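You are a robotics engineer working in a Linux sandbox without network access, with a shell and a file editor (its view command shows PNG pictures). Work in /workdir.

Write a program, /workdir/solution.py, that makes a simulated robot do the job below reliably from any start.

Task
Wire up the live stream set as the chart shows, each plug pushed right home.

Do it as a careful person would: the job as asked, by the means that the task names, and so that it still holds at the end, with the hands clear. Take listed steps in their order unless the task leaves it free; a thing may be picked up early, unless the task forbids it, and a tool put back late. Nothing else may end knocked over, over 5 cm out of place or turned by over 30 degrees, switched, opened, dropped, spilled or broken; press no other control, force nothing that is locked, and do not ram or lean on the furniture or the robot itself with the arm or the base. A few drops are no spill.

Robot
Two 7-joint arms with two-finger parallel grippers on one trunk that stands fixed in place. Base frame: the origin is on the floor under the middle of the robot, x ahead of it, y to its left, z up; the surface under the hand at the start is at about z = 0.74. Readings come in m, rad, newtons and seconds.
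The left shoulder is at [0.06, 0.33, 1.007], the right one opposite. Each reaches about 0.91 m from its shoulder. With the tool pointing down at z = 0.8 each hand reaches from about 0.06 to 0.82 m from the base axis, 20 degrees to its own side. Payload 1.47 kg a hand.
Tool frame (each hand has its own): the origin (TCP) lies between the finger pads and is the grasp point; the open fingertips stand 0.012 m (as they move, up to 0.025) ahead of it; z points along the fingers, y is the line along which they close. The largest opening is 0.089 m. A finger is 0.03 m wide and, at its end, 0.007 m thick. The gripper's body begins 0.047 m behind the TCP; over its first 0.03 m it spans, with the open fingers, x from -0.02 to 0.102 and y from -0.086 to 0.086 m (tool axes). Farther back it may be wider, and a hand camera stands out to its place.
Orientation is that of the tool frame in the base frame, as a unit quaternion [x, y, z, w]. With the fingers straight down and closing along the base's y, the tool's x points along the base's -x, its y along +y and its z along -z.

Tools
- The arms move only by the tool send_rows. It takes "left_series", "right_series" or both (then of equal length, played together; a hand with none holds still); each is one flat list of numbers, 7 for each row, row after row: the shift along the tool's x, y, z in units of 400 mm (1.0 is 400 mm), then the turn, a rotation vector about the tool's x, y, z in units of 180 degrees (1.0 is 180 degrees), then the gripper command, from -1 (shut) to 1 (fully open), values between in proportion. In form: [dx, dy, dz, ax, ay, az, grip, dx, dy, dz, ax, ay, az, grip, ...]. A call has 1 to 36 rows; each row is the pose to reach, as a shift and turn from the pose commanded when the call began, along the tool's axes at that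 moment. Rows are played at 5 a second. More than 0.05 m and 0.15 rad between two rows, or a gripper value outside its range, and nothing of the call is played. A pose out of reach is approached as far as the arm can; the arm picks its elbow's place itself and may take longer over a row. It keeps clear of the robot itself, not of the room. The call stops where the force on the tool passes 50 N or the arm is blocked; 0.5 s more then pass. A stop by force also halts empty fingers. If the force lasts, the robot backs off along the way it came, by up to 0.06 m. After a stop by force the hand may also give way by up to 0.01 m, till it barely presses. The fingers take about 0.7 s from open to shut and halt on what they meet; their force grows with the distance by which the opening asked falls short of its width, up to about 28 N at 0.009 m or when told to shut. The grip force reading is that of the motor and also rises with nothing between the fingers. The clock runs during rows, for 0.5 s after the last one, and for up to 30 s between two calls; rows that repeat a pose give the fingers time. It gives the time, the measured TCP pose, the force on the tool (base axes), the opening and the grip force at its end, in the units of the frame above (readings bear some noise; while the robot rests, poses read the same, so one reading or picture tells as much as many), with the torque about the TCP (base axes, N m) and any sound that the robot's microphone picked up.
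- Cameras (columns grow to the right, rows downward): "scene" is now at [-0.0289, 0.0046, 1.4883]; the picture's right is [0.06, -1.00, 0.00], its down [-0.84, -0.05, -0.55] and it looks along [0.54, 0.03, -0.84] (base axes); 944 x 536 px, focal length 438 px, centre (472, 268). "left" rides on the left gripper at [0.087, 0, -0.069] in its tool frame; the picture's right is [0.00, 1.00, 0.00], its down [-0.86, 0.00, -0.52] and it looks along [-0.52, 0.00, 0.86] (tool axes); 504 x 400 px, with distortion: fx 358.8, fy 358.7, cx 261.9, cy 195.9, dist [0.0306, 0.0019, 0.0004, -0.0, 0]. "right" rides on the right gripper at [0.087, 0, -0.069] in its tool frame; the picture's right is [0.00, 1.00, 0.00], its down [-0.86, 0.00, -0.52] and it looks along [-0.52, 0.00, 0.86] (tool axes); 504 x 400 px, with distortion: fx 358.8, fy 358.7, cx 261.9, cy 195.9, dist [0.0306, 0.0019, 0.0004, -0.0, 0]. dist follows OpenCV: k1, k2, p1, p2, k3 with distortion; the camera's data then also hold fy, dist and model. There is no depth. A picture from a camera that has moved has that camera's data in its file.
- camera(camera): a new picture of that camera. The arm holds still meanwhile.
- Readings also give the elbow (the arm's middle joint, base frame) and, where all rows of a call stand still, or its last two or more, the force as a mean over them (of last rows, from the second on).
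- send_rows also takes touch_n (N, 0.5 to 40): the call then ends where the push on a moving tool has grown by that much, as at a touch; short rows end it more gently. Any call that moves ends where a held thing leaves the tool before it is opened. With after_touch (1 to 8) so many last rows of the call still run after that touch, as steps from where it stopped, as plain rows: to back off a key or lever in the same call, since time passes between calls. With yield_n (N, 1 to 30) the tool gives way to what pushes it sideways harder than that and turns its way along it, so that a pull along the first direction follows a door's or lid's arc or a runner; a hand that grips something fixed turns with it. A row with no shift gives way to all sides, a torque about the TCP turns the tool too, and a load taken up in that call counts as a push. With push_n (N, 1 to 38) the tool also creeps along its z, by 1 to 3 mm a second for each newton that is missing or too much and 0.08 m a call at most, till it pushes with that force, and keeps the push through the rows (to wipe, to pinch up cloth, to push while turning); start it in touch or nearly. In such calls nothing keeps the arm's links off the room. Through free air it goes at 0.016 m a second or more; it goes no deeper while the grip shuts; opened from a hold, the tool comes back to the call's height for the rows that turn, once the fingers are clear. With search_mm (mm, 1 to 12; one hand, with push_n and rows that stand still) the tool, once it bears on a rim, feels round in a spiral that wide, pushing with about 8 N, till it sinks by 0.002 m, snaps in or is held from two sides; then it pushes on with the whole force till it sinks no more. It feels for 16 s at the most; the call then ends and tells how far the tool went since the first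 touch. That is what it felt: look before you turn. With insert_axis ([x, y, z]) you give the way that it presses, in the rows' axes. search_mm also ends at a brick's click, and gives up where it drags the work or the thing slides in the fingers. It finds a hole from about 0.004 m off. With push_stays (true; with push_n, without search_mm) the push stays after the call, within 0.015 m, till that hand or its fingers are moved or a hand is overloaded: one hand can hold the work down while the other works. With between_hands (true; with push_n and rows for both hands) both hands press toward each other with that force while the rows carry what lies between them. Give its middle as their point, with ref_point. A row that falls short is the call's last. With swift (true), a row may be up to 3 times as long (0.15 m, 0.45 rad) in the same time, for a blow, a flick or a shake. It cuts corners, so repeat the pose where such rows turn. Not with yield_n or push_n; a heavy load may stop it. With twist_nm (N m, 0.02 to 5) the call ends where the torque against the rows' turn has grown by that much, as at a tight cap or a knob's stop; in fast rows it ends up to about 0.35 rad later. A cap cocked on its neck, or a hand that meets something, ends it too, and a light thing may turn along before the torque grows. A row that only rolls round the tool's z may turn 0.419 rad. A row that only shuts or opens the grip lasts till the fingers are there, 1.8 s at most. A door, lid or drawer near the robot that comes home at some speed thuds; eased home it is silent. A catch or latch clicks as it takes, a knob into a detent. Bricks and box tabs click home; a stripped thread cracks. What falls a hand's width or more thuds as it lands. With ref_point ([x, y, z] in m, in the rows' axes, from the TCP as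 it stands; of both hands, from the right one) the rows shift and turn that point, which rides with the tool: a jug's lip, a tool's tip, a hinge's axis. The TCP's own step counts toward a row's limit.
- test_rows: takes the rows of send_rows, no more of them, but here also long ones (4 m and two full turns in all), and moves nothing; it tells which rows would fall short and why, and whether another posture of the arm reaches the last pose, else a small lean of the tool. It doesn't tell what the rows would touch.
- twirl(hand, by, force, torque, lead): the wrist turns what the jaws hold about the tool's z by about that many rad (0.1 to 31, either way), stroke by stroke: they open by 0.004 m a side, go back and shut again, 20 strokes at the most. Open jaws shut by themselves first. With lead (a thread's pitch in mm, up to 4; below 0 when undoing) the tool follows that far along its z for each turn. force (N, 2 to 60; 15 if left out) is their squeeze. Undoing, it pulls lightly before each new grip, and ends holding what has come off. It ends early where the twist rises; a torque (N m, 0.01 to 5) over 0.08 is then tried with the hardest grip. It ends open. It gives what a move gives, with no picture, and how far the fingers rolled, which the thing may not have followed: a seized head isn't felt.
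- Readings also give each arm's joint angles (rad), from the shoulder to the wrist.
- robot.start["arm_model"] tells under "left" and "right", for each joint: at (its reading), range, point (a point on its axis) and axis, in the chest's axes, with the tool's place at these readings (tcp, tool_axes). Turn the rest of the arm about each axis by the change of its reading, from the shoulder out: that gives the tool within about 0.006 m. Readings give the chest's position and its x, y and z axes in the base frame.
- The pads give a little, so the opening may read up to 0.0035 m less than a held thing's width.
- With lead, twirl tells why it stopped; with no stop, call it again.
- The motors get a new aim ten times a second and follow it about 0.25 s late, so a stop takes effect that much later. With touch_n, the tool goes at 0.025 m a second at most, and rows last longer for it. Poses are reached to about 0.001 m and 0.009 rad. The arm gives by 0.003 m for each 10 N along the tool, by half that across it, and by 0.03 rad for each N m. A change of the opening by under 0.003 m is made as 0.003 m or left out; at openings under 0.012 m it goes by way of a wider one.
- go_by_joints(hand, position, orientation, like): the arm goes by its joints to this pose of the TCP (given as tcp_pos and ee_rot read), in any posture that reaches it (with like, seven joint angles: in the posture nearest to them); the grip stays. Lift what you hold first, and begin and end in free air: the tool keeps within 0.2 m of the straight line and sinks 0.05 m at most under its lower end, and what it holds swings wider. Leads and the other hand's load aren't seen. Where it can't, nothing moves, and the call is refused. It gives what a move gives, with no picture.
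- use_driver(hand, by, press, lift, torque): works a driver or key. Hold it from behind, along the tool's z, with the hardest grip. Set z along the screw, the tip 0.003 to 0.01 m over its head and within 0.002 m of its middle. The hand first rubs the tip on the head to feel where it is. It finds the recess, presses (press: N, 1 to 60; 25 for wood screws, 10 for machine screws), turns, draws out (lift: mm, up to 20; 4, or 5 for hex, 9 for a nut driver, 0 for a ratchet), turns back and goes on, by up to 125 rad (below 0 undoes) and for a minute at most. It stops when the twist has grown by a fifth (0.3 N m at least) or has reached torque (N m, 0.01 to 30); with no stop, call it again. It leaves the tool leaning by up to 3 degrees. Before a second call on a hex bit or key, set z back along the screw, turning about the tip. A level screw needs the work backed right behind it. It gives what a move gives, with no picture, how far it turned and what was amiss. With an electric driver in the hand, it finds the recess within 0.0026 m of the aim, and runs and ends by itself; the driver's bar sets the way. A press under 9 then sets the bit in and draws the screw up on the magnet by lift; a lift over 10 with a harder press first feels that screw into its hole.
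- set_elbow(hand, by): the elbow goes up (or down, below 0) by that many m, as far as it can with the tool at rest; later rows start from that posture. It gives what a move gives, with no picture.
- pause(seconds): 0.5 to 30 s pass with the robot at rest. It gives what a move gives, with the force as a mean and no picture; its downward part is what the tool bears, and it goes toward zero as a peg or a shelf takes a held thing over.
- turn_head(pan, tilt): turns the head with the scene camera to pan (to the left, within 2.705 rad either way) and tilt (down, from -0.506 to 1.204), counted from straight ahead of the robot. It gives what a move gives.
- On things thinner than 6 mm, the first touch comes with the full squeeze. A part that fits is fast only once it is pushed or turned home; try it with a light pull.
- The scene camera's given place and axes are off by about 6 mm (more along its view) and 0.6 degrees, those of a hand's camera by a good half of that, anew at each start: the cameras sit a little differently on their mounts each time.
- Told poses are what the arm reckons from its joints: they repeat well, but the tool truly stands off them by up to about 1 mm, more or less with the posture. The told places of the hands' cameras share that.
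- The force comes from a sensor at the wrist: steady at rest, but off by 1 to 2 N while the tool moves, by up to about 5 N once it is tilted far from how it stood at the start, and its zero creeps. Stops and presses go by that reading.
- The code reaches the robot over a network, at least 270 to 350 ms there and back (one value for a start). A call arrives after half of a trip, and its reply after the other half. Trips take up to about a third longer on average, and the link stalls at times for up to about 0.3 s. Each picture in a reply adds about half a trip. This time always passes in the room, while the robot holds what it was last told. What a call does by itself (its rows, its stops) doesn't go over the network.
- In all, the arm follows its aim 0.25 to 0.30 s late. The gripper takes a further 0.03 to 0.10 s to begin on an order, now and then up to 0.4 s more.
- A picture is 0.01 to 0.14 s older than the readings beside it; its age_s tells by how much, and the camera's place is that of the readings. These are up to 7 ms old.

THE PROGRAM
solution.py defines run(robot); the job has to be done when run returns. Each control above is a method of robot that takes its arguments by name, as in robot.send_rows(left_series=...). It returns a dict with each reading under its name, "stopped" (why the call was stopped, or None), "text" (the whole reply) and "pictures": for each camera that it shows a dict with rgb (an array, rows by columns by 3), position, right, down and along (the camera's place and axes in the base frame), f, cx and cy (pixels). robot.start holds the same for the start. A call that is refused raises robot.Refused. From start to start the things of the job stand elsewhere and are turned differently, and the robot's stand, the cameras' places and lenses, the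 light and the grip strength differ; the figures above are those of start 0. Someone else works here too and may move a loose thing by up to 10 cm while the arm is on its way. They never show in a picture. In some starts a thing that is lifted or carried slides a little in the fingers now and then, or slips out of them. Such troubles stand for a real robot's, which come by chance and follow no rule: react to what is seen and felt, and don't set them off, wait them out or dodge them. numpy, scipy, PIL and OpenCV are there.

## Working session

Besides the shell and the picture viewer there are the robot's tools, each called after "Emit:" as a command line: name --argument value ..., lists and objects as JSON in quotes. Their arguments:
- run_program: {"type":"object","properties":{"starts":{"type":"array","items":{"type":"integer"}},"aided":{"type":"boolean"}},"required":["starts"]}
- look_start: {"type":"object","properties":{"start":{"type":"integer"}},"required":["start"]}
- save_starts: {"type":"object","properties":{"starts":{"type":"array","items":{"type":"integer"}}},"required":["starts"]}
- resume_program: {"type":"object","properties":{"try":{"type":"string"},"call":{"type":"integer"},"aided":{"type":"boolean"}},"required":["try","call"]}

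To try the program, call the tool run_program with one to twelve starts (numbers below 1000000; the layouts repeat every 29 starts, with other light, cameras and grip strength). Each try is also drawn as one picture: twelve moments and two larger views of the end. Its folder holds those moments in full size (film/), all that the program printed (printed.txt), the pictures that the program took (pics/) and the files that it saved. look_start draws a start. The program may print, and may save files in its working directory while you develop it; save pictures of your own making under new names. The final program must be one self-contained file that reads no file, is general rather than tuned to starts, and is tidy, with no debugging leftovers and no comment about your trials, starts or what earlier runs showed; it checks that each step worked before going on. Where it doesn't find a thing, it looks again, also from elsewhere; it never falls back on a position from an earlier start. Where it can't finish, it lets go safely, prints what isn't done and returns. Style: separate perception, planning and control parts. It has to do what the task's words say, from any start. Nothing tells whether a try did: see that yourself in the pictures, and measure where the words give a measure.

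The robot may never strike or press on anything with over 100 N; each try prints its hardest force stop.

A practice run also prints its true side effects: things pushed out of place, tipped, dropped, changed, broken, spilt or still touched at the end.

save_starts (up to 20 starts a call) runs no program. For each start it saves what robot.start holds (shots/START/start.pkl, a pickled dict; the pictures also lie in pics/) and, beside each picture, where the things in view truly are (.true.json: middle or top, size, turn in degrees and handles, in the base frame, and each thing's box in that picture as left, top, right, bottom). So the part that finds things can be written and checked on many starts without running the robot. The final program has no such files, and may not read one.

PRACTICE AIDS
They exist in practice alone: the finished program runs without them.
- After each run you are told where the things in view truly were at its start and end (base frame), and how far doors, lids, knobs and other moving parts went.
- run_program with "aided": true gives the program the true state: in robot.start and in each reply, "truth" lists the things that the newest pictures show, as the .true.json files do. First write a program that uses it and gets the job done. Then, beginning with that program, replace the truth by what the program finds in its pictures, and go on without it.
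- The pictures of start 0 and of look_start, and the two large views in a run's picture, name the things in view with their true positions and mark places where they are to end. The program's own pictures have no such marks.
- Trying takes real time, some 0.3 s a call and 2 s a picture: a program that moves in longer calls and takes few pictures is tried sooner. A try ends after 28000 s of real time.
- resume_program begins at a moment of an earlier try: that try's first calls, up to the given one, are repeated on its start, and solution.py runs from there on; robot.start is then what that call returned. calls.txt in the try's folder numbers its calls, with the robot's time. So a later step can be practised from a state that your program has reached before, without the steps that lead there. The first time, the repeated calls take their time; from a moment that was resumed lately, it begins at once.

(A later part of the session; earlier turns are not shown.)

```bash
cd /workdir; cat src/p2_devices.py
```

```text
# =============================================================================
# Perception: devices
# =============================================================================

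DRAWING_STEP = 0.25 * MM
DRAWING_HEIGHTS = (74 * MM, -6 * MM)
SEARCH_YAWS = np.arange(-30, 31, 10) * DEG


@lru_cache(maxsize=None)
def lettering(text, bold):
    sheet = Image.new("L", (60 * len(text) + 40, 100))
    ImageDraw.Draw(sheet).text((10, 5), text, fill=255, font=ImageFont.load_default(64), stroke_width=2 * bold)
    return np.asarray(sheet.crop(sheet.getbbox()), np.float32) / 255


def front_grid(kind, step, margin):
    """Places on a drawing of a device's front: to the right of its middle, and above the table."""
    count = int((kind.width / 2 + margin) / step)
    return np.meshgrid(np.arange(-count, count + 1) * step, np.arange(*DRAWING_HEIGHTS, -step))


@lru_cache(maxsize=None)
def front_drawing(kind, step, blur, margin):
    """How a device's front looks, in colours relative to the table top."""
    right, height = front_grid(kind, DRAWING_STEP, margin)
    colour = np.array(kind.colour)
    ink = 0.8 if colour.max() < 0.4 else 0.2
    drawing = np.ones(right.shape + (3,)) * colour

    def paint(cover, shade):
        drawing[:] += cover[..., None] * (shade - drawing)

    def write(text, bold, middle, level, size):
        letters = lettering(text, bold)
        column = ((right - middle) / (size[0] * MM) + 0.5) * letters.shape[1] - 0.5
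        row = ((level - height) / (size[1] * MM) + 0.5) * letters.shape[0] - 0.5
        paint(map_coordinates(letters, [row, column], order=1), ink)

    paint(height > FRONT_TOP, 1.2 * colour)
    paint((height < FRONT_BOTTOM) | (abs(right) > kind.width / 2 - 1 * MM), 0.7)
    write(kind.name.upper(), False, 0.0, NAME_HEIGHT, (kind.name_width_mm, 7.8))
    for socket in kind.sockets:
        across, up = abs(right - socket.offset), abs(height - SOCKET_HEIGHT)
        half = np.array([socket.kind.pin_width, socket.kind.pin_height]) / 2 + HOLE_MARGIN
        write(socket.label, True, socket.offset, LABEL_HEIGHT, socket.label_size)
        paint((across < PLATE_SIZE[0] / 2) & (up < PLATE_SIZE[1] / 2), 0.78 if min(colour) > 0.8 else 0.88)
        paint(np.hypot(across, up) < half[0] if socket.kind.is_round else (across < half[0]) & (up < half[1]), 0.12)
    drawing = cv2.GaussianBlur(drawing.astype(np.float32), (0, 0), blur / DRAWING_STEP)
    wanted_right, wanted_height = front_grid(kind, step, margin)
    pixels = np.stack([wanted_right - right[0, 0], height[0, 0] - wanted_height], axis=-1) / DRAWING_STEP
    return cv2.remap(drawing, pixels.astype(np.float32), None, cv2.INTER_LINEAR, borderMode=cv2.BORDER_REPLICATE)


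def detail(image, scale):
    """An image less its slow shading."""
    return image - cv2.GaussianBlur(image, (0, 0), scale)


def likeness(image, pattern):
    """Correlation with a pattern at each place, marked down where the image is much fainter than the pattern."""
    rows, columns = pattern.shape
    pattern = pattern - pattern.mean()
    product = cv2.matchTemplate(image, pattern, cv2.TM_CCORR) / pattern.size
    power = cv2.boxFilter(image * image, -1, (columns, rows), anchor=(0, 0))[:len(product), :product.shape[1]]
    return product / (pattern.std() * np.sqrt(power + 0.1 * pattern.var()))


def search_front(view, kind, middle, reach, yaws, step):
    """The best matches (score, device) for a front within reach (ahead, sideways) of a place."""
    image = view.rgb
    pixel = np.linalg.norm(np.r_[middle, TABLE_Z] - view.pose.pos) / view.focal[0]
    drawing = front_drawing(kind, step, round(max(0.9 * pixel, 0.6 * step), 4), -3 * MM)
    if step > 1.5 * pixel:
        image = cv2.GaussianBlur(image, (0, 0), 0.5 * step / pixel)
    tint, pattern = drawing.mean(axis=(0, 1)), detail(drawing.mean(axis=2), 8 * MM / step)
    spare = int(16 * MM / step)
    count = int((reach[1] + kind.width / 2) / step)
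    right, height = np.meshgrid(np.arange(-count, count + 1) * step,
                                DRAWING_HEIGHTS[0] - np.arange(-spare, len(drawing) + spare) * step)
    rows, columns = drawing.shape[:2]
    matches = []
    for yaw in yaws:
        depth_reach = reach[0] + reach[1] * abs(np.sin(yaw))
        for ahead in np.arange(-depth_reach, depth_reach + 0.01, 0.02):
            plane = Device(kind, *(middle + ahead * heading(yaw)[:2]), yaw)
            strip = view.sample(image, plane.front_point(right, height))
            score = likeness(detail(strip.mean(axis=2), 8 * MM / step), pattern)
            seen = cv2.boxFilter(strip, -1, (columns, rows), anchor=(0, 0))[:score.shape[0], :score.shape[1]]
            ratio = np.log((seen + 0.02) / (tint + 0.02))
            score -= 3 * ratio.std(axis=2) + 0.5 * np.maximum(abs(ratio.mean(axis=2)) - 0.25, 0)
            row, column = np.unravel_index(score.argmax(), score.shape)
            point = plane.front_point(right[0, column + columns // 2], SOCKET_HEIGHT + (spare - row) * step)
            x, y, _ = view.at_height(point, TABLE_Z + SOCKET_HEIGHT)
            if abs(x - middle[0]) < reach[0] + 0.02:
                matches.append((float(score[row, column]), Device(kind, x, y, yaw)))
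    matches.sort(key=lambda match: -match[0])
    distinct = []
    for score, device in matches:
        if all(np.hypot(device.x - other.x, device.y - other.y) > 0.04 for _, other in distinct):
            distinct.append((score, device))
    return distinct[:3]


def find_devices(view):
    """The rough poses of the devices that a view of the whole table shows, by name."""
    choices = [[match for match in search_front(view, kind, np.array([0.64, 0.0]), (0.16, 0.62), SEARCH_YAWS, 2.5 * MM)
                if match[0] > 0.15] + [(0.0, None)] for kind in DEVICES.values()]

    def merit(matches):
        found = [device for _, device in matches if device]
        overlap = any(np.hypot(a.x - b.x, a.y - b.y) < 0.4 * (a.kind.width + b.kind.width)
                      for a, b in permutations(found, 2))
        return -1.0 if overlap else sum(score for score, _ in matches)
    return {device.kind.name: device for _, device in max(product(*choices), key=merit) if device}


def scene_correction(view, rough, exact):
    """The change to a camera's pose that makes it see the devices where they were measured."""
    seen, true = (np.array([devices[name].front_point(0.0, SOCKET_HEIGHT) for name in rough])
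                  for devices in (rough, exact))
    return robust_fit(lambda trial: (view.project(true, view.pose.nudged(trial)) - view.project(seen)).ravel(),
                      np.zeros(6), np.r_[[6 * MM] * 3, [0.6 * DEG] * 3], noise=1.0)


@dataclass(frozen=True)
class Mark:
    """A patch of a front that can be matched; its precision (across, up) is in mm."""
    name: str
    place: tuple
    half_size: tuple
    precision: tuple
    mix: tuple = (1.0, 1.0, 1.0)


def front_marks(kind):
    marks = []
    for socket in kind.sockets:
        marks.append(Mark(socket.label, (socket.offset, SOCKET_HEIGHT),
                          (socket.kind.pin_width / 2 + 3.5 * MM, 6.5 * MM), (0.1, 0.12)))
        marks.append(Mark("label " + socket.label, (socket.offset, LABEL_HEIGHT),
                          (socket.label_size[0] / 2 * MM + 2 * MM, 7 * MM), (0.5, 0.3)))
    quarter = kind.name_width_mm / 4 * MM
    hue = tuple(np.subtract(kind.colour, np.mean(kind.colour)))
    for side in (-1, 1):
        marks.append(Mark(f"name {side}", (side * quarter, NAME_HEIGHT), (quarter + 1 * MM, 5.5 * MM), (2.0, 0.25)))
        if np.linalg.norm(hue) > 0.1:
            marks.append(Mark(f"corner {side}", (side * (kind.width / 2 - 3 * MM), FRONT_BOTTOM + 3 * MM),
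                              (8 * MM, 8 * MM), (1.0, 0.5), hue))
    return marks


def partial_likeness(image, seen, pattern, known):
    """Correlation with a pattern at each place, over the pixels that both show; 0 where too few do."""
    image, pattern = image - image.mean(), pattern - pattern[known > 0].mean()

    def total(values, weights):
        return cv2.matchTemplate(values * seen, weights * known, cv2.TM_CCORR)
    count = total(1, 1) + 1e-6
    image_mean, pattern_mean = total(image, 1) / count, total(1, pattern) / count
    image_power = total(image ** 2, 1) / count - image_mean ** 2
    pattern_power = total(1, pattern ** 2) / count - pattern_mean ** 2
    product = total(image, pattern) / count - image_mean * pattern_mean
    enough = (count > 0.35 * known.sum()) & (pattern_power > 0.5 * pattern[known > 0].var())
    return enough * product / np.sqrt(np.maximum(image_power * pattern_power, 1e-14))


def best_shift(score, least):
    """How far (across, down) from the middle of a map its peak is, or None if that is weak or at the rim."""
    row, column = np.unravel_index(score.argmax(), score.shape)
    rows, columns = score.shape
    if score[row, column] < least or not (0 < row < rows - 1 and 0 < column < columns - 1):
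        return None
    return np.array([column - columns // 2 + peak_offset(score[row, column - 1:column + 2]),
                     row - rows // 2 + peak_offset(score[row - 1:row + 2, column])])


def bare(view, points):
    """1 at the points that neither a finger nor a lead hides, else 0."""
    return np.floor(view.sample(view.uncovered, points) + 0.01)


def bare_detail(view, points):
    """What a view shows at a grid of points, less the slow shading of the bare ones; and which ones are bare."""
    known = cv2.erode(bare(view, points), np.ones((5, 5)))
    image = np.log(view.sample(view.grey, points) + 0.15)
    shading, weight = (cv2.GaussianBlur(values, (0, 0), 6) for values in (image * known, known))
    return image - shading / (weight + 1e-6), known


def match_marks(view, device, reach):
    """Where the marks of a front are really seen: (mark, a point on its sight line)."""
    step = 0.5 * MM
    pixel = np.linalg.norm(device.front_point(0.0, SOCKET_HEIGHT) - view.pose.pos) / view.focal[0]
    drawing = front_drawing(device.kind, step, round(max(1.1 * pixel, 0.4 * MM), 4), 6 * MM)
    right, height = front_grid(device.kind, step, 6 * MM)
    spare = int(reach / step)
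    found = []
    for mark in front_marks(device.kind):
        columns = np.flatnonzero(abs(right[0] - mark.place[0]) <= mark.half_size[0])
        rows = np.flatnonzero(abs(height[:, 0] - mark.place[1]) <= mark.half_size[1])
        points = device.front_point(*np.meshgrid(
            right[0, columns[0]] + np.arange(-spare, len(columns) + spare) * step,
            height[rows[0], 0] - np.arange(-spare, len(rows) + spare) * step))
        mix = np.float32(mark.mix)
        pattern = drawing[np.ix_(rows, columns)] @ mix
        shift = best_shift(partial_likeness(view.sample(view.rgb, points) @ mix, bare(view, points),
                                            pattern, np.ones_like(pattern)), 0.6)
        if shift is not None:
            found.append((mark, device.front_point(*(mark.place + shift * step * [1, -1]))))
    return found


def peak_offset(values):
    bend = values[0] - 2 * values[1] + values[2]
    return float(0.5 * (values[0] - values[2]) / bend) if bend < -1e-9 else 0.0


def refine_front(view, device, reaches, yaw_spread=8 * DEG):
    """The exact pose of a front from a near view, and the names of the marks that agree with it.

    The device is None when too little of the front is recognised.
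    """
    first = np.array([device.x, device.y, device.yaw])
    for reach in reaches:
        found = match_marks(view, device, reach)
        if len(found) < 2:
            return None, set()
        rays = np.array([point for _, point in found]) - view.pose.pos
        places = np.array([mark.place for mark, _ in found])
        precision = np.array([mark.precision for mark, _ in found])

        def misses(trial):
            plane = Pose(np.r_[trial[:2], TABLE_Z], turn(trial[2]))
            eye, ray = plane.to_inner(view.pose.pos), rays @ plane.axes
            hits = eye - ray * eye[0] / ray[:, :1]
            return (hits[:, 1:] * [-1, 1] - places) / MM

        pose = np.array([device.x, device.y, device.yaw])
        for slack in (reach / MM / 4, 0.0):
            pose = robust_fit(lambda trial: (misses(trial) / (precision + slack)).ravel(), pose,
                              np.array([0.02, 0.02, yaw_spread]), noise=1.0, expected=first)
        device = Device(device.kind, *pose)
    agreeing = {mark.name for (mark, _), miss in zip(found, abs(misses(pose)) - 2 * precision) if miss.max() < 0.6}
    return (device, agreeing) if len(agreeing) >= 2 else (None, set())


def measure_device(view, expected, reach):
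    """The exact pose of a device that a near view shows within reach of where it is expected, or None."""
    def guesses():
        yield expected, (8 * MM, 4 * MM, 2.5 * MM)
        yield expected, (16 * MM, 8 * MM, 4 * MM, 2.5 * MM)
        matches = search_front(view, expected.kind, np.array([expected.x, expected.y]), (reach, reach),
                               expected.yaw + SEARCH_YAWS[1:-1] * 0.7, 1.5 * MM)
        yield from ((device, (8 * MM, 4 * MM, 2.5 * MM)) for score, device in matches if score > 0.1)
    fits = (refine_front(view, guess, reaches) for guess, reaches in guesses())
    return next((device for device, marks in fits if len(marks) >= 3), None)


def track_front(before, now, device, label, leftward):
    """Where a device stands in a near view, from where it stood in an earlier one; None if that can't be seen.

    Lettering repeats itself, so it is only looked for about as far leftward as the plug in this socket has gone.
    """
    step, spare, offset = 0.5 * MM, 9, device.kind.socket(label).offset
    half = device.kind.width / 2 + 2 * MM
    columns = np.arange(max(-half, offset - 0.06) / step - spare, min(half, offset + 0.06) / step + spare)
    grid = np.meshgrid(columns * step, np.arange(FRONT_TOP, 0.0, -step))
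    pattern = bare_detail(before, device.front_point(*grid)[:, spare:-spare])
    if pattern[1].mean() < 0.04:
        return None
    aheads = np.arange(-12, 21) * step
    score = np.vstack([partial_likeness(*bare_detail(now, device.moved(ahead, leftward).front_point(*grid)), *pattern)
                       for ahead in aheads])
    shift = best_shift(score, 0.5)
    trace("  creep", round(float(score.max()), 2), round(float(pattern[1].mean()), 2))
    return None if shift is None else device.moved(aheads.mean() + step * shift[1], leftward - step * shift[0])


def has_moved(before, now, device):
    """Whether two views from the same place differ over much of a device."""
    points = device.frame.to_outer(np.vstack([box_points(box.T, [count] * 3)
                                              for box, count in zip(device.boxes, (7, 4, 4))]))
    change = abs(cv2.GaussianBlur(now.rgb - before.rgb, (0, 0), 2.5)).max(axis=2)
    share = np.mean(read_pixels(change, now.project(points)) > 0.15)
    trace("  changed", device.kind.name, round(share, 2))
    return share > 0.15
```

```bash
cd /workdir; cat src/p3_plugs.py
```

```text
# =============================================================================
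# Perception: leads and plugs
# =============================================================================

@dataclass(frozen=True, eq=False)
class Plug:
    lead: str
    kind: PlugKind
    pose: Pose

    @property
    def middle(self):
        return self.pose.to_outer([-self.kind.length / 2, 0.0, 0.0])

    @property
    def tail(self):
        return self.pose.to_outer([-self.kind.length - SLEEVE_LENGTH, 0.0, 0.0])

    def at(self, pose):
        return Plug(self.lead, self.kind, pose)

    def corners(self, margin):
        """The corners of a box about its body and sleeve."""
        kind = self.kind
        half = np.array([kind.width, kind.height]) / 2 + margin
        return self.pose.to_outer(box_corners((-kind.length - SLEEVE_LENGTH, margin), *zip(-half, half)))


@lru_cache(maxsize=None)
def plug_pattern(kind, yaw, step):
    """Weights for a plug seen from above, centred on its body: positive on it, negative around it."""
    local = table_grid((0, 0), [kind.length / 2 + 20 * MM] * 2, step, 0.0) @ turn(yaw)
    along, across = local[..., 0], abs(local[..., 1])
    beside, beyond = across - kind.width / 2, abs(along) - kind.length / 2
    body = (beside < -0.5 * MM) & (beyond < -0.5 * MM)
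    tail = (along < 0) & (beyond > 0) & (beyond < 18 * MM)
    parts = ((body, 0.42), (tail & (across < 1.6 * MM), 0.08),
             ((beyond < 0) & (beside > 1.5 * MM) & (beside < 5 * MM), -0.22),
             (tail & (beyond > 4 * MM) & (across > 5 * MM) & (across < 9 * MM), -0.12),
             ((along > 0) & (beyond > 4 * MM) & (beyond < 14 * MM) & (across < 5 * MM), -0.16))
    return sum(part * weight / part.sum() for part, weight in parts).astype(np.float32)


def search_plugs(view, lead, kind, middle, reach, step):
    """Plugs of one lead and kind that lie within reach of a place: (score, plug). A clear plug scores near 1."""
    grid = table_grid(middle, np.add(reach, 0.03), step, TABLE_Z + kind.height / 2)
    own = np.clip(view.sample(view.cover[lead], grid) / 0.3 - 1, -1, 1)
    others = view.sample(view.any_lead(but=lead), grid)
    known = (view.sample(view.unhidden, grid) > 0.5) & ((others < 0.3) | (own > 0))
    signs = np.where(known, own, -0.2).astype(np.float32)
    yaws = np.arange(-180, 180, 10) * DEG
    scores = np.array([cv2.filter2D(signs, -1, plug_pattern(kind, yaw, step)) for yaw in yaws])
    best = scores.max(axis=0)
    found = []
    while best.max() > 0.4 and len(found) < 4:
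        place = np.unravel_index(best.argmax(), best.shape)
        around = scores[(slice(None), *place)]
        index = around.argmax()
        yaw = yaws[index] + 10 * DEG * peak_offset(around.take([index - 1, index, index + 1], mode="wrap"))
        found.append((float(best[place]), Plug(lead, kind, Pose(grid[place], turn(yaw)).ahead(kind.length / 2))))
        for taken in (grid[place], grid[place] - 0.015 * heading(yaw)):
            best[np.linalg.norm(grid - taken, axis=-1) < 0.018] = 0
    return found


def find_plugs(view, lead, kinds, middle, reach, step):
    """The plugs of a lead that lie within reach of a place, each as the kind that suits it best; best first."""
    matches = [match for kind in kinds for match in search_plugs(view, lead, kind, middle, reach, step)]
    distinct = []
    for score, plug in sorted(matches, key=lambda match: -match[0]):
        if all(np.linalg.norm(plug.middle - other.middle) > 0.02 for _, other in distinct):
            distinct.append((score, plug))
    return distinct


def crowding(view, plug):
    """The share of the room for the fingers at a plug that other leads take up."""
    room = plug.pose.to_outer(table_grid((-0.018, 0.0), (0.019, plug.kind.width / 2 + 0.011), 1.5 * MM, 0.0))
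    return float(np.mean(view.sample(view.other_leads(plug.lead), room)))


@lru_cache(maxsize=None)
def plug_parts(kind):
    """The body and the sleeve as convex shapes: (corners, radius of the rounding about them)."""
    angles = np.arange(24) * np.pi / 12

    def ring(x, radius):
        return np.c_[np.full(24, x), radius * np.cos(angles), radius * np.sin(angles)]

    ends = (-kind.rounding, kind.rounding - kind.length)
    half_width, half_height = kind.width / 2 - kind.rounding, kind.height / 2 - kind.rounding
    if kind.is_round:
        body = np.vstack([ring(x, half_width) for x in ends])
    else:
        body = np.array([(x, y * half_width, z * half_height) for x in ends for y in (-1, 1) for z in (-1, 1)])
    sleeve = np.vstack([ring(-kind.length, SLEEVE_RADII[0]), ring(-kind.length - SLEEVE_LENGTH, SLEEVE_RADII[1])])
    return (body, kind.rounding), (sleeve, 0.0)


def plug_outline(view, kind, pose):
    """Points along a plug's outline: their place in the plug, the way out in the picture, and the rounding in pixels."""
    points, outward, rounding = [], [], []
    for corners, radius in plug_parts(kind):
        pixels = view.project(pose.to_outer(corners)).astype(np.float32)
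        hull = cv2.convexHull(pixels, returnPoints=False).ravel()
        for a, b in zip(hull, np.roll(hull, -1)):
            side = pixels[b] - pixels[a]
            count = int(np.clip(np.linalg.norm(side) / 3, 1, 12))
            points += [corners[a] + (corners[b] - corners[a]) * (i + 0.5) / count for i in range(count)]
            outward += [unit(np.array([side[1], -side[0]]))] * count
            rounding += [radius] * count
    depth = view.pose.to_inner(pose.to_outer(points))[:, 2]
    return np.array(points), np.array(outward), np.array(rounding) * view.focal[0] / depth


def fit_plug(views, plug, spread_mm, spread_deg, reaches=(8, 4, 2.5)):
    """A plug as its outline in some views places it, and the share of the outline that fits in the worst.

    The spreads tell how far it may be from where it is expected, along and about its own axes.
    """
    lead, kind, expected = plug.lead, plug.kind, plug.pose
    change = np.zeros(7)                 # the last unknown is how much blur swells the outline
    spread = np.r_[np.multiply(spread_mm, MM), np.multiply(spread_deg, DEG), 0.3]
    for reach in reaches:
        pose, traced = expected.nudged(change[:6]), []
        for view in views:
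            points, outward, rounding = plug_outline(view, kind, pose)
            pixels = view.project(pose.to_outer(points)) + rounding[:, None] * outward
            edges, rise = find_edges(-cv2.GaussianBlur(view.tint[lead], (0, 0), 0.7), pixels, outward, reach)
            inside, outside = (read_pixels(view.cover[lead], edges + side * outward) for side in (-2.5, 3))
            clear = view.sees(edges, 4) & (rise > 0.01) & (inside > 0.5) & (outside < 0.5)
            traced.append((view, points[clear], outward[clear],
                           edges[clear] - (rounding[:, None] * outward)[clear], len(points)))

        def misses_by_view(trial):
            pose = expected.nudged(trial[:6])
            return [((view.project(pose.to_outer(points)) - edges) * outward).sum(axis=1) + trial[6]
                    for view, points, outward, edges, _ in traced]
        change = robust_fit(lambda trial: np.concatenate(misses_by_view(trial)), change, spread, noise=reach / 5)
    fitting = min(np.sum(abs(misses) < 1.0) / count for misses, (*_, count) in zip(misses_by_view(change), traced))
    return plug.at(expected.nudged(change[:6])), fitting


def measure_plug(views, rough, kinds):
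    """A loose plug from some near views, or None. One that nearly lies flat is taken to do so."""
    fits = []
    for kind in kinds:
        flat = Pose(np.r_[rough.middle[:2], TABLE_Z + kind.height / 2], turn(rough.pose.yaw)).ahead(kind.length / 2)
        lying, _ = fit_plug(views, Plug(rough.lead, kind, flat), (4, 4, 0.01), (0.01, 0.01, 10))
        free, fitting = fit_plug(views, lying, (4, 4, 4), (0.01 if kind.is_round else 8, 10, 10))
        change = lying.pose.change_to(free.pose)
        trace("  measure", kind.name, round(fitting, 2), mm(free.middle - lying.middle), deg(change[3:]))
        is_flat = free.middle[2] - lying.middle[2] < 2.2 * MM and abs(change[4]) < 5.5 * DEG
        fits.append((fitting, lying if is_flat else free))
    fitting, plug = max(fits, key=lambda fit: fit[0])
    return plug if fitting > 0.25 else None


def lead_votes(view, plug):
    """For each lead, 1 where a view shows it, -1 where it plainly isn't, and 0 where it may be hidden.

    The plug itself doesn't count as a part of its lead.
    """
    own = np.zeros(view.grey.shape, np.uint8)
    for corners, radius in plug_parts(plug.kind):
        outline = cv2.convexHull(view.project(plug.pose.to_outer(corners)).round().astype(np.int32))
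        cv2.fillConvexPoly(own, outline, 1)
        cv2.polylines(own, [outline], True, 1, thickness=7 + int(4 * radius / MM))
    empty = (view.any_lead() < 0.45) & (own == 0)
    return {lead: (np.float32((cover > 0.45) & ((own == 0) | (lead != plug.lead))) - empty) * view.unhidden
            for lead, cover in view.cover.items()}


def cord_tops(views, plug, reach):
    """For each lead, points on the upper side of its cord about a plug: where the views agree that it is."""
    votes = [lead_votes(view, plug) for view in views]
    grid = table_grid(plug.middle, (reach, reach), 1 * MM, TABLE_Z)
    heights = {lead: np.zeros(grid.shape[:2]) for lead in LEAD_COLOURS}
    for height in np.arange(2, 40, 2.5) * MM:
        pixels = [np.clip(view.project(grid + height * UP), -9, 9999).astype(np.float32) for view in views]
        for lead in LEAD_COLOURS:
            cast = np.array([cv2.remap(vote[lead], at, None, cv2.INTER_LINEAR) for vote, at in zip(votes, pixels)])
            agreed = (cast.min(axis=0) > -0.5) & ((cast > 0.5).sum(axis=0) >= (1 if height < 3 * MM else 2))
            heights[lead][agreed] = height
    return {lead: (grid + top[..., None] * UP)[top > 0] for lead, top in heights.items()}


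def follow_cord(plug, tops):
    """Poses along a plug's own cord, each pointing toward the plug. Stretches where it is hidden are skipped."""
    seen, way = [plug.tail], -heading(plug.pose.yaw)
    while len(seen) < 30:
        offsets = (tops - seen[-1]) * [1, 1, 0]
        ahead, distance = offsets @ way, np.linalg.norm(offsets, axis=1)
        straight, kinked = ((distance > 5 * MM) & (distance < reach) & (ahead > cosine * distance)
                            for reach, cosine in ((0.12, 0.8), (0.02, 0.1)))
        onward = straight if straight.sum() >= 30 else kinked
        if onward.sum() < 30:
            break
        seen.append(np.median(tops[onward][np.argsort(distance[onward])[:30]], axis=0))
        way = unit(way + 2 * unit((seen[-1] - seen[-2]) * [1, 1, 0]))
    return [Pose(np.r_[here[:2], TABLE_Z], turn(np.arctan2(*(nearer - farther)[1::-1])))
            for nearer, here, farther in zip(seen, seen[1:], seen[2:])]


def measure_held(view, expected, pitch_spread_deg):
    """A plug between the fingers, or None. One view can't tell its height from its place, so the height is kept."""
    plug, fitting = fit_plug([view], expected, (3, 0.3, 0.05), (0.01, pitch_spread_deg, 1))
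    trace("  held", round(fitting, 2), mm(expected.pose.change_to(plug.pose)[:3]), deg(expected.pose.change_to(plug.pose)[3:]))
    return plug if fitting > 0.2 else None


def measure_gap(view, seated, expected_gap, least_fitting):
    """How far a plug in a socket is from being home, or None if too little of its outline is seen there."""
    plug, fitting = fit_plug([view], seated.at(seated.pose.ahead(-expected_gap)), (3, 1, 0.2), (1, 3, 2))
    trace("  gap fit", round(fitting, 2), mm(seated.pose.change_to(plug.pose)[:3]), deg(seated.pose.change_to(plug.pose)[3:]))
    return -seated.pose.to_inner(plug.pose.pos)[0] if fitting > least_fitting else None
```

```bash
cd /workdir; cat src/p4_planning.py
```

```text
# =============================================================================
# Planning
#
# A hand's pose has its origin at the TCP, x where a held plug points and z up the wrist.
# =============================================================================

TRAVEL_Z = TABLE_Z + 0.082 + FINGER_LENGTH       # the finger ends then pass over the devices' bases
CAMERA_IN_HAND = np.array([-0.087, 0.0, 0.069])
PLUG_LOOKS = ((-0.125, 0.0, 0.19), (-0.055, 0.045, 0.18), (-0.055, -0.045, 0.18))    # of the camera, from a plug
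LEANS = (0.0, 8 * DEG, 15 * DEG)                 # leaning the fingers forward lengthens the reach
TILTS = (-5 * DEG, 30 * DEG)                     # how far a hand may follow a plug that points up or down
SKEWS = np.array([0, 10, -10, 20, -20, 30, -30]) * DEG      # of the fingers, against a plug
FIRM_SETBACKS = (5 * MM, 8 * MM, 11 * MM)        # of the fingers' front edges, behind a plug's shoulder
LOOSE_SETBACKS = tuple(np.array([0, -6, -12, -18, 17, 23, 29]) * MM)
TAUT_SPAN = 0.22                                 # between sockets farther apart, a cord has little slack
FREE_DEPTH = 0.31                                # of the table, before the row of devices
HAND_MARGIN = 5 * MM                             # the least room between the two hands
# Where to try for a socket, to the left of and above its middle: a held plug droops a little.
AIM_OFFSETS = np.array([(0, 0.6), (0, 2.1), (1.6, 0.4), (-1.6, 0.4), (0, -1), (0, 3.5), (1.8, 2.2), (-1.8, 2.2),
                        (1.8, -1.5), (-1.8, -1.5)]) * MM


def hand_for(place):
    return "left" if place[1] > 0 else "right"


def level_hand(place, yaw=0.0):
    return Pose(np.array(place, float), turn(yaw))


def parking_pose(hand):
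    return level_hand([0.30, 0.50 * SIDE[hand], 0.98], 65 * DEG * SIDE[hand])


def raised(pose):
    return pose.shifted(UP * max(TRAVEL_Z - pose.pos[2], 0.0))


@lru_cache(maxsize=None)
def hand_points(opening):
    """Points on the outside of a hand: its fingers, its body, its camera and its wrist."""
    fingers = [box_points(box, (4, 2, 3)) * MM * [-1, side, 1] + [0, side * opening / 2, -FINGER_LENGTH]
               for box in FINGER_BOXES for side in (1, -1)]
    half_width = max(0.042 + opening / 2, 0.053)
    knuckles = box_points(((-0.009, 0.009), (-half_width, half_width), (0.038, 0.05)), (2, 9, 2))
    body = box_points(((-0.02, 0.02), (-0.05, 0.05), (0.057, 0.079)), (3, 9, 3))
    camera = box_points(((-0.11, -0.07), (-0.016, 0.016), (0.055, 0.1)), (4, 3, 4))
    strut = np.linspace((-0.1, 0.0, 0.11), (-0.045, 0.0, 0.135), 5)
    wrist = [np.interp(height, (0.14, 0.16), (0.054, 0.047)) * heading(yaw) + height * UP
             for yaw in np.arange(18) * 20 * DEG for height in np.linspace(0.079, 0.3, 12)]
    return np.vstack([*fingers, knuckles, body, camera, strut, wrist])


def clearance(pose, opening, devices):
    points = pose.to_outer(hand_points(round(opening, 3)))
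    return min((device.distance(points) for device in devices), default=np.inf)


def kept_clear(pose, devices):
    """A pose, drawn back toward the robot as far as it takes to keep the open hand off the devices."""
    while clearance(pose, MAX_OPENING, devices) < 8 * MM:
        pose = pose.shifted([-5 * MM, 0.0, 0.0])
    return pose


def hand_angles(hand, pose):
    """Yaw, pitch and roll, with the yaw in the range that this wrist can turn through."""
    angles = Rotation.from_matrix(pose.axes).as_euler("ZYX")
    middle = 80 * DEG * SIDE[hand]
    return np.r_[middle + wrap(angles[0] - middle), angles[1:]]


def interpolate(hand, poses, step, turn_step=0.12):
    """The poses after the first, with as many between them as the steps call for."""
    path = []
    for start, end in zip(poses, poses[1:]):
        first, shift = hand_angles(hand, start), end.pos - start.pos
        swing = hand_angles(hand, end) - first
        count = int(max(np.linalg.norm(shift) / step, np.linalg.norm(swing) / turn_step)) + 1
        path += [Pose(start.pos + share * shift, turn(*(first + share * swing)))
                 for share in np.arange(1, count + 1) / count]
    return path


def route(hand, start, goal, devices):
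    """Waypoints: up, across in front of the devices, and down."""
    across = interpolate(hand, [raised(start), raised(goal)], 0.038, 0.115)[:-1]
    return [raised(start), *(kept_clear(pose, devices) for pose in across), raised(goal), goal]


def plug_look_pose(place, offset, devices):
    camera = np.r_[place[:2], TABLE_Z] + offset
    return kept_clear(level_hand(camera - CAMERA_IN_HAND), devices)


def front_look_pose(place, yaw, distance, devices):
    """Where an open hand sees a front from, a distance before a place on it."""
    return kept_clear(raised(level_hand(place, yaw).ahead(-distance)), devices)


def pair_up(links, plugs, devices):
    """Give each of a lead's loose plugs one of its empty sockets, so that the cord needn't cross itself."""
    count = min(len(links), len(plugs))

    def travel(order):
        return sum(np.sum((devices[link.device].seat(link.label).pos - plug.middle) ** 2)
                   for link, plug in zip(order, plugs))
    return list(zip(min(permutations(links, count), key=travel), plugs))


def cord_course(first, second):
    """About where the cord comes to lie between two plugs: a curve that leaves both straight back."""
    share = np.linspace(0, 1, 40)[:, None]
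    for pull in np.arange(0.02, 0.3, 0.01):
        a, b, c, d = first.tail, first.tail - pull * first.pose.axes[:, 0], second.tail - pull * second.pose.axes[:, 0], second.tail
        course = (1 - share) ** 3 * a + 3 * share * (1 - share) * ((1 - share) * b + share * c) + share ** 3 * d
        if np.linalg.norm(np.diff(course, axis=0), axis=1).sum() > CORD_LENGTH:
            break
    return course


def burying(first, second, loose):
    """About how many loose plugs of other leads the cord between two plugs would come to cover."""
    course = cord_course(first, second)
    distances = [np.linalg.norm((course - plug.middle)[:, :2], axis=1).min() for plug in loose if plug.lead != first.lead]
    return float(np.exp(-(np.array(distances) / 0.028) ** 2).sum())


def fencing(first, second, errands):
    """How badly the cord between two plugs would hinder others by hanging taut across them, from 0 to 1.

    The errands are pairs of a loose plug and the seat that it belongs in. It is worst for one that has to get out.
    """
    right, left = sorted((first.pose.pos[1], second.pose.pos[1]))
    fenced = [0.5 if right < seat.pos[1] < left else 1.0 for plug, seat in errands
              if plug.lead != first.lead and right - 0.03 < plug.middle[1] < left + 0.03]
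    return max(fenced, default=0.0) if left - right > TAUT_SPAN else 0.0


@dataclass(frozen=True, eq=False)
class Grasp:
    pose: Pose               # of the hand
    opening: float           # with which the fingers go down
    hold: Pose               # the plug in the hand's frame, once the fingers have squared it up
    cost: float
    free: bool               # no other cord is in the fingers' way
    firm: bool               # fit to push the plug home with

    def hand_at(self, plug_pose):
        return plug_pose @ self.hold.inverse()


def finger_room(cords, width, needed):
    """The best gap for one finger beside a thing: (cost, gap, whether no cord is in its way).

    The cords are points seen from the middle of the fingers' ends, with y toward this finger. A lead that is off
    the table is held by a socket, and pressing on it would lever its plug out: the cost of that is infinite.
    """
    along, out, height = abs(cords[:, 0]), cords[:, 1] - width / 2, cords[:, 2]
    options = []
    for spare, cost in ((5 * MM, 0.0), (3.5 * MM, 0.3), (2.5 * MM, 0.8), (1.7 * MM, 1.5)):
        gap = needed + spare
        at_end = (along < FINGER_WIDTH / 2 + 1.5 * MM) & (out < gap + FINGER_THICKNESS + 1.5 * MM)
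        at_joint = (along < 9 * MM) & (out < gap + 16 * MM) & (height > 10 * MM)
        blocking = height[(at_end | at_joint) & (out > -width / 2) & (height > -1.5 * MM)]
        harmful = np.sum(blocking > 16 * MM) >= 5
        options.append((np.inf if harmful else cost + 0.5 * len(blocking), gap, len(blocking) < 5))
    return min(options)


def pinch(ends, width, skew, cords, lead):
    """How the fingers fit about a piece of a lead: (the hand's pose, its opening, a cost, whether they are free)."""
    own = ends.to_inner(cords[lead])
    local = np.vstack([own[abs(own[:, 1]) > width / 2 + 3 * MM],
                       *(ends.to_inner(points) for other, points in cords.items() if other != lead)])
    needed = FINGER_WIDTH / 2 * np.tan(abs(skew)) + width / 2 * (1 / np.cos(skew) - 1)
    (left_cost, left, left_free), (right_cost, right, right_free) = (
        finger_room(local * [1, side, 1], width, needed) for side in (1, -1))
    pose = ends.ahead(0.0, (left - right) / 2, FINGER_LENGTH)
    return pose, width + left + right, left_cost + right_cost, left_free and right_free


def body_grasps(plug, cords, lean):
    """All ways to take a plug by its body. The hand tilts with a plug that doesn't lie level."""
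    pitch = -np.arcsin(plug.pose.axes[2, 0])
    tilt = np.clip(pitch, *TILTS)
    for skew, setback, lift in product(SKEWS, FIRM_SETBACKS + LOOSE_SETBACKS, (1.5 * MM, 4.8 * MM)):
        behind = setback + FINGER_WIDTH / 2
        spot = Pose(plug.pose.to_outer([-behind, 0.0, 0.0]), turn(plug.pose.yaw + skew, tilt - lean))
        lowest = TABLE_Z + lift + abs(np.sin(tilt - lean)) * FINGER_WIDTH / 2
        depth = min((spot.pos[2] - lowest) / np.cos(tilt - lean), 6.5 * MM)      # of the fingers' ends, past its axis
        if depth > (0.5 * MM if plug.kind.is_round else -1.5 * MM):
            ends = spot.ahead(0.0, 0.0, -depth)
            pose, opening, cost, free = pinch(ends, plug.kind.width, skew, cords, plug.lead)
            hold = ends.ahead(0.0, 0.0, FINGER_LENGTH).inverse() @ Pose(spot.pos, turn(ends.yaw, pitch)).ahead(behind)
            cost += abs(skew) / (8 * DEG) + abs(setback - FIRM_SETBACKS[0]) / (4 * MM) + lift / (1.5 * MM)
            held = min(depth / np.tan(lean + 0.01) if plug.kind.is_round else np.inf, FINGER_WIDTH / 2)
            held += min(plug.kind.length - behind, FINGER_WIDTH / 2)
            firm = free and setback in FIRM_SETBACKS and abs(pitch - tilt) < 10 * DEG and held > 9 * MM
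            yield Grasp(pose, opening, hold, cost, free, firm)


def cord_grasps(plug, cords):
    """All ways to take a plug by its cord, which is reckoned to pull straight."""
    pieces = follow_cord(plug, cords[plug.lead])
    steps = np.diff([pose.pos[:2] for pose in (plug.pose, *pieces)], axis=0)
    for piece, behind in list(zip(pieces, np.cumsum(np.linalg.norm(steps, axis=1))))[1:]:
        pose, opening, cost, free = pinch(piece.ahead(0.0, 0.0, 0.5 * MM), CORD_WIDTH + 3 * MM, 0.0, cords, plug.lead)
        hold = level_hand([behind, 0.0, plug.kind.height / 2 - FINGER_LENGTH])
        yield Grasp(pose, opening, hold, cost + (behind - plug.kind.length / 2) / (6 * MM), free, False)


def shortlist(grasps, devices):
    """The best of some grasps for each turn of the wrist, as far as they keep off the devices; best first."""
    chosen = []
    for grasp in sorted(grasps, key=lambda grasp: (not grasp.free, grasp.cost)):
        if (grasp.cost < np.inf and all(abs(wrap(grasp.pose.yaw - other.pose.yaw)) > 8 * DEG for other in chosen)
                and clearance(grasp.pose, grasp.opening, devices) > 3 * MM):
            chosen.append(grasp)
    return chosen


def firm_grasps(plug, cords, devices, lean):
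    return shortlist((grasp for grasp in body_grasps(plug, cords, lean) if grasp.firm), devices)


def room_behind(pose, plug, cords):
    """How far a hand that holds a lead can draw it back before the fingers meet another one."""
    others = np.vstack([points for lead, points in cords.items() if lead != plug.lead])
    ahead, left, _ = level_hand(pose.pos, plug.pose.yaw).to_inner(others).T
    distances = np.sort(-ahead[(ahead < 0) & (abs(left) < 0.014)])
    return distances[10] - FINGER_WIDTH / 2 if len(distances) > 10 else np.inf


def loose_grasps(plug, cords, devices, by_cord):
    """Ways to take a plug that will do to move it, with the hand either way round; best behind any crossing."""
    grasps = [replace(grasp, cost=grasp.cost + 8 * (room_behind(grasp.pose, plug, cords) < 0.03))
              for grasp in (*cord_grasps(plug, cords), *(() if by_cord else body_grasps(plug, cords, 0.0)))]
    about = Pose(np.zeros(3), turn(np.pi))
    grasps += [replace(grasp, pose=grasp.pose @ about, hold=about @ grasp.hold, cost=grasp.cost + 4) for grasp in grasps]
    return shortlist((replace(grasp, firm=False) for grasp in grasps), devices)


def socket_grasp(kind, plug_pose, lean):
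    """The way to take a plug that sticks in its socket."""
    ends = plug_pose.ahead(-FIRM_SETBACKS[0] - FINGER_WIDTH / 2, 0.0, -5 * MM).pos
    pose = Pose(ends, turn(plug_pose.yaw, -lean)).ahead(0.0, 0.0, FINGER_LENGTH)
    return Grasp(pose, kind.width + 0.012, pose.inverse() @ plug_pose, 0.0, True, True)


def lay_down_poses(plug, seat, trailing):
    """Where a plug might be put down: (cost, pose). Best before its socket, else back from where it lies.

    One that trails on the table can only be drawn back.
    """
    def lying(place, yaw):
        return Pose(np.r_[place[:2], TABLE_Z + plug.kind.height / 2], turn(yaw))
    distances = () if trailing else np.arange(0.04, 0.27, 0.02)
    for distance, left, swing in product(distances, np.arange(-0.16, 0.161, 0.02), (0.0, 0.7, -0.7)):
        place = seat.to_outer([-plug.kind.pin_length - distance, left, 0.0])
        yield np.hypot(distance - 0.07, left) + 0.06 * abs(swing), lying(place, seat.yaw + swing)
    for back, swing in product(np.arange(0.02, 0.17, 0.02), np.arange(-90, 91, 15) * DEG):
        pose = lying(plug.pose.pos, plug.pose.yaw + swing).ahead(-back)
        yield 0.35 + abs(back - 0.08) + 0.06 * abs(wrap(pose.yaw - seat.yaw)), pose


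def resting_places(view, plug, grasp, seat, devices, anchor=None):
    """Poses for a held plug on a free part of the table; best first.

    The anchor is the lead's other plug, if that sits in a socket and mustn't be tugged at.
    """
    hand = grasp.hold.inverse().pos
    slack = max(abs(hand[0]) - plug.kind.length - SLEEVE_LENGTH, 0.0)        # the more, the more the plug strays
    areas = (((-0.015 - 0.2 * slack, 0.0), np.add((0.033, 0.028), 0.2 * slack)),     # about the plug,
             ((-0.075, 0.0), (0.027, 0.008)), (hand, (0.02, 0.028)))                 # its cord and the fingers
    room = np.hstack([table_grid(middle, reach, 2 * MM, 0.0).reshape(1, -1, 3) for middle, reach in areas])
    table_edge = np.mean([device.x for device in devices]) - FREE_DEPTH

    def suits_anchor(pose):
        return (np.linalg.norm(raised(grasp.hand_at(pose)).pos - anchor.tail) < CORD_LENGTH - slack - 0.02
                and np.linalg.norm((plug.at(pose).middle - anchor.tail)[:2]) > 0.05)
    others, places = view.other_leads(plug.lead), []
    for cost, pose in lay_down_poses(plug, seat, trailing=slack > 0.06):
        points = pose.to_outer(room)
        if ((anchor is None or suits_anchor(pose)) and points[..., 0].min() > table_edge
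                and min(device.distance(points) for device in devices) > 0.015):
            taken = np.sum([view.sample(others, points + height * UP) for height in (0.0, 0.02)])
            places.append((cost + taken / 400, pose))
    return [pose for _, pose in sorted(places, key=lambda place: place[0])]


def spread_out(poses):
    """Of some poses, those that aren't much like an earlier one."""
    kept = []
    for pose in poses:
        if all(np.linalg.norm(pose.change_to(other) / ([0.035] * 3 + [0.4] * 3)) > 1 for other in kept):
            kept.append(pose)
            yield pose


def would_hook(plug, cords):
    """Whether a cord lies across a plug's pin."""
    ahead, left, _ = plug.pose.to_inner(np.vstack(list(cords.values()))).T
    return np.sum((abs(left) < 6 * MM) & (ahead > -FIRM_SETBACKS[-1]) & (ahead < plug.kind.pin_length + 3 * MM)) > 10


def drawn_out(pose, plug, cords, devices):
    """Where a hand goes first with a plug, to draw it from under any cord instead of lifting that."""
    room = room_behind(pose, plug, cords) if np.linalg.norm(pose.pos - plug.pose.pos) < 0.12 else 0.0
    poses = (pose.shifted(0.012 * UP - distance * heading(plug.pose.yaw))
             for distance in (0.05, 0.035, 0.02) if distance < room + 0.01)
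    return next((drawn for drawn in poses if clearance(drawn, 0.03, devices) > 0.01), pose)


def backed_off(pose, start):
    """A pose a little back toward where the hand came from."""
    way = start.pos - pose.pos
    return pose.shifted(way * 0.03 / max(np.linalg.norm(way), 0.03))


def over_table(pose):
    """A hand's pose at the height where its fingers just clear the table, also once they have opened a little."""
    return pose.shifted((TABLE_Z + 3 * MM - pose.to_outer(hand_points(0.02))[:, 2].min()) * UP)


def spare_reach(hand, pose):
    """About how much farther than to this pose an arm can stretch, from where its wrist would be."""
    x, y, z = pose.to_inner(SHOULDER[hand]) - 0.247 * UP
    return 0.635 - np.hypot(np.hypot(x, y) - 0.076, z)


def pressing_poses(hand, device, label):
    """Ways to set the shut fingers on a device's top, leaning in from the hand's own side: (cost, pose).

    The nearer they are to the line on which the plug is pushed, the less the device can swing round.
    """
    kind, fingers = device.kind, hand_points(0.0)[hand_points(0.0)[:, 2] < -0.02]
    edge = kind.width / 2 - 10 * MM
    spots = box_points(((10 * MM, kind.depth - 0.02), (-edge, edge), (FRONT_TOP, FRONT_TOP)), (5, 7, 1))
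    for bearing, lean, spin in product((90, 100, 110, 120, 130), (25, 40, 50, 58, 65), range(0, 151, 15)):
        tilt = Rotation.from_rotvec(lean * DEG * heading((bearing * SIDE[hand] + 90) * DEG))
        axes = tilt.as_matrix() @ turn(spin * DEG * SIDE[hand])
        ends = fingers @ axes.T
        lowest = ends[ends[:, 2] < ends[:, 2].min() + 2 * MM].mean(axis=0)
        for spot in spots:
            off_line = abs(spot[1] + kind.socket(label).offset)
            pose = Pose(device.frame.to_outer(spot) - lowest, axes)
            spare = spare_reach(hand, pose)
            if spare > 0:
                yield (off_line / 0.04 + abs(spot[0] - kind.depth / 2) / 0.06 + lean / 60 + spin / 180
                       + max(0.035 - spare, 0.0) / (8 * MM)), pose


def waiting_pose(hand, device, devices):
    """Where a hand waits that is to hold a device: before the row, well to its own side of the other hand."""
    aside = max(device.y * SIDE[hand] + 0.32, 0.0)
    return level_hand([min(other.x for other in devices) - 0.10, aside * SIDE[hand], 0.90], 45 * DEG * SIDE[hand])


def approaches(hand, start, pose):
    """Ways to a pose on a device: from the start to a place before it, one beside it, one just over it, and onto it."""
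    hover = pose.shifted(0.012 * UP)
    for beside in (hover.shifted([-0.02, 0.05 * SIDE[hand], 0.013]), hover.ahead(0.0, 0.0, 0.07)):
        yield [start, beside.shifted([-0.08, 0.0, 0.015]), beside, hover, pose]


def steadying_ways(hand, start, device, label, devices, other_hand):
    """Ways to poses in which a hand can hold a device down, clear of the points of the other hand; best first."""
    other_hand, hand_shape = KDTree(other_hand), hand_points(0.0)

    def room(pose):
        return other_hand.query(pose.to_outer(hand_shape), distance_upper_bound=0.05)[0].min()

    def fits(pose):
        points = pose.to_outer(hand_shape)
        return (points[:, 2].min() > TABLE_Z + 0.055 and points[:, 0].max() < device.x + device.kind.depth
                and device.distance(points + 6 * MM * UP) > 4.5 * MM
                and all(other.distance(points[hand_shape[:, 2] > 0]) > 8 * MM for other in devices))

    def is_free(way):
        return all(room(step) > HAND_MARGIN and clearance(step, 0.0, devices) > 6 * MM
                   for step in interpolate(hand, way[:-1], 0.015))
    options = [(cost + max(0.03 - room(pose), 0.0) / (6 * MM), pose)
               for cost, pose in pressing_poses(hand, device, label) if fits(pose) and room(pose) > HAND_MARGIN]
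    offered = []
    for _, pose in sorted(options, key=lambda option: option[0]):
        if all(np.linalg.norm(pose.change_to(other)[3:]) > 12 * DEG for other in offered):
            for way in islice(filter(is_free, approaches(hand, start, pose)), 1):
                offered.append(pose)
                yield way


def arm_give(hand, place):
    """How far an arm gives for each newton, as a matrix: most in the direction in which it swings sideways."""
    reach = place - SHOULDER[hand]
    axes = turn(np.arctan2(reach[1], reach[0]))
    return axes @ np.diag([0.42, 0.85, 0.3]) @ axes.T * MM


@dataclass(frozen=True)
class Effort:
    """How a plug is pushed."""
    forces: tuple            # the next one is used after each stroke that gains little
    bearing: float           # a downward force on the plug, with which its device clings better to the table
    rocking: float           # as a share of the full swing
    creep: float             # how far the device may give way

    def bearing_on(self, kind):
        """A round plug binds when it is borne down on, as it is even by the hand's own sag."""
        return self.bearing - 3.0 * kind.is_round


GENTLE = Effort((9.0, 11.0), 0.0, 1.0, 1.5 * MM)
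BEARING_DOWN = Effort((11.0, 14.0, 17.0, 20.0), 12.0, 1.0, 3 * MM)
STEADIED = Effort((14.0, 18.0, 22.0, 26.0, 26.0), 0.0, 0.5, 5 * MM)
UNSTEADIED = Effort((14.0, 17.0, 20.0, 23.0), 18.0, 0.5, 8 * MM)


def stroke(kind, start, load, advance, swings, rocking):
    """Poses of a plug that is pushed on while it is rocked, which eases it in before its device slides away.

    The push builds up at once by the load (a shift), and goes on evenly by the advance.
    """
    swing = rocking * np.array([0.195, 0.0, 0.0] if kind.is_round else [0.0, 0.06, 0.0])
    pivot, rows = 3.5 * MM, 8 * swings
    return [start.shifted(load * min(row / 3, 1.0)).ahead(pivot + advance * row / rows)
            .nudged(np.r_[0.0, 0.0, 0.0, swing * np.sin(row * np.pi / 4)]).ahead(-pivot)
            for row in range(1, rows + 1)]


def rocked_poses(kind, plug_pose, rocking=1.0):
    """The farthest poses that pushing a plug home calls for."""
    return stroke(kind, plug_pose.ahead(8 * MM), 0.0, 0.0, 1, rocking)[1::4]


def has_entered(kind, gap):
    return gap < kind.pin_length - 1.5 * MM


def stays_in(kind, gap):
    return gap < kind.pin_length - (4.5 if kind.is_round else 3.0) * MM
```

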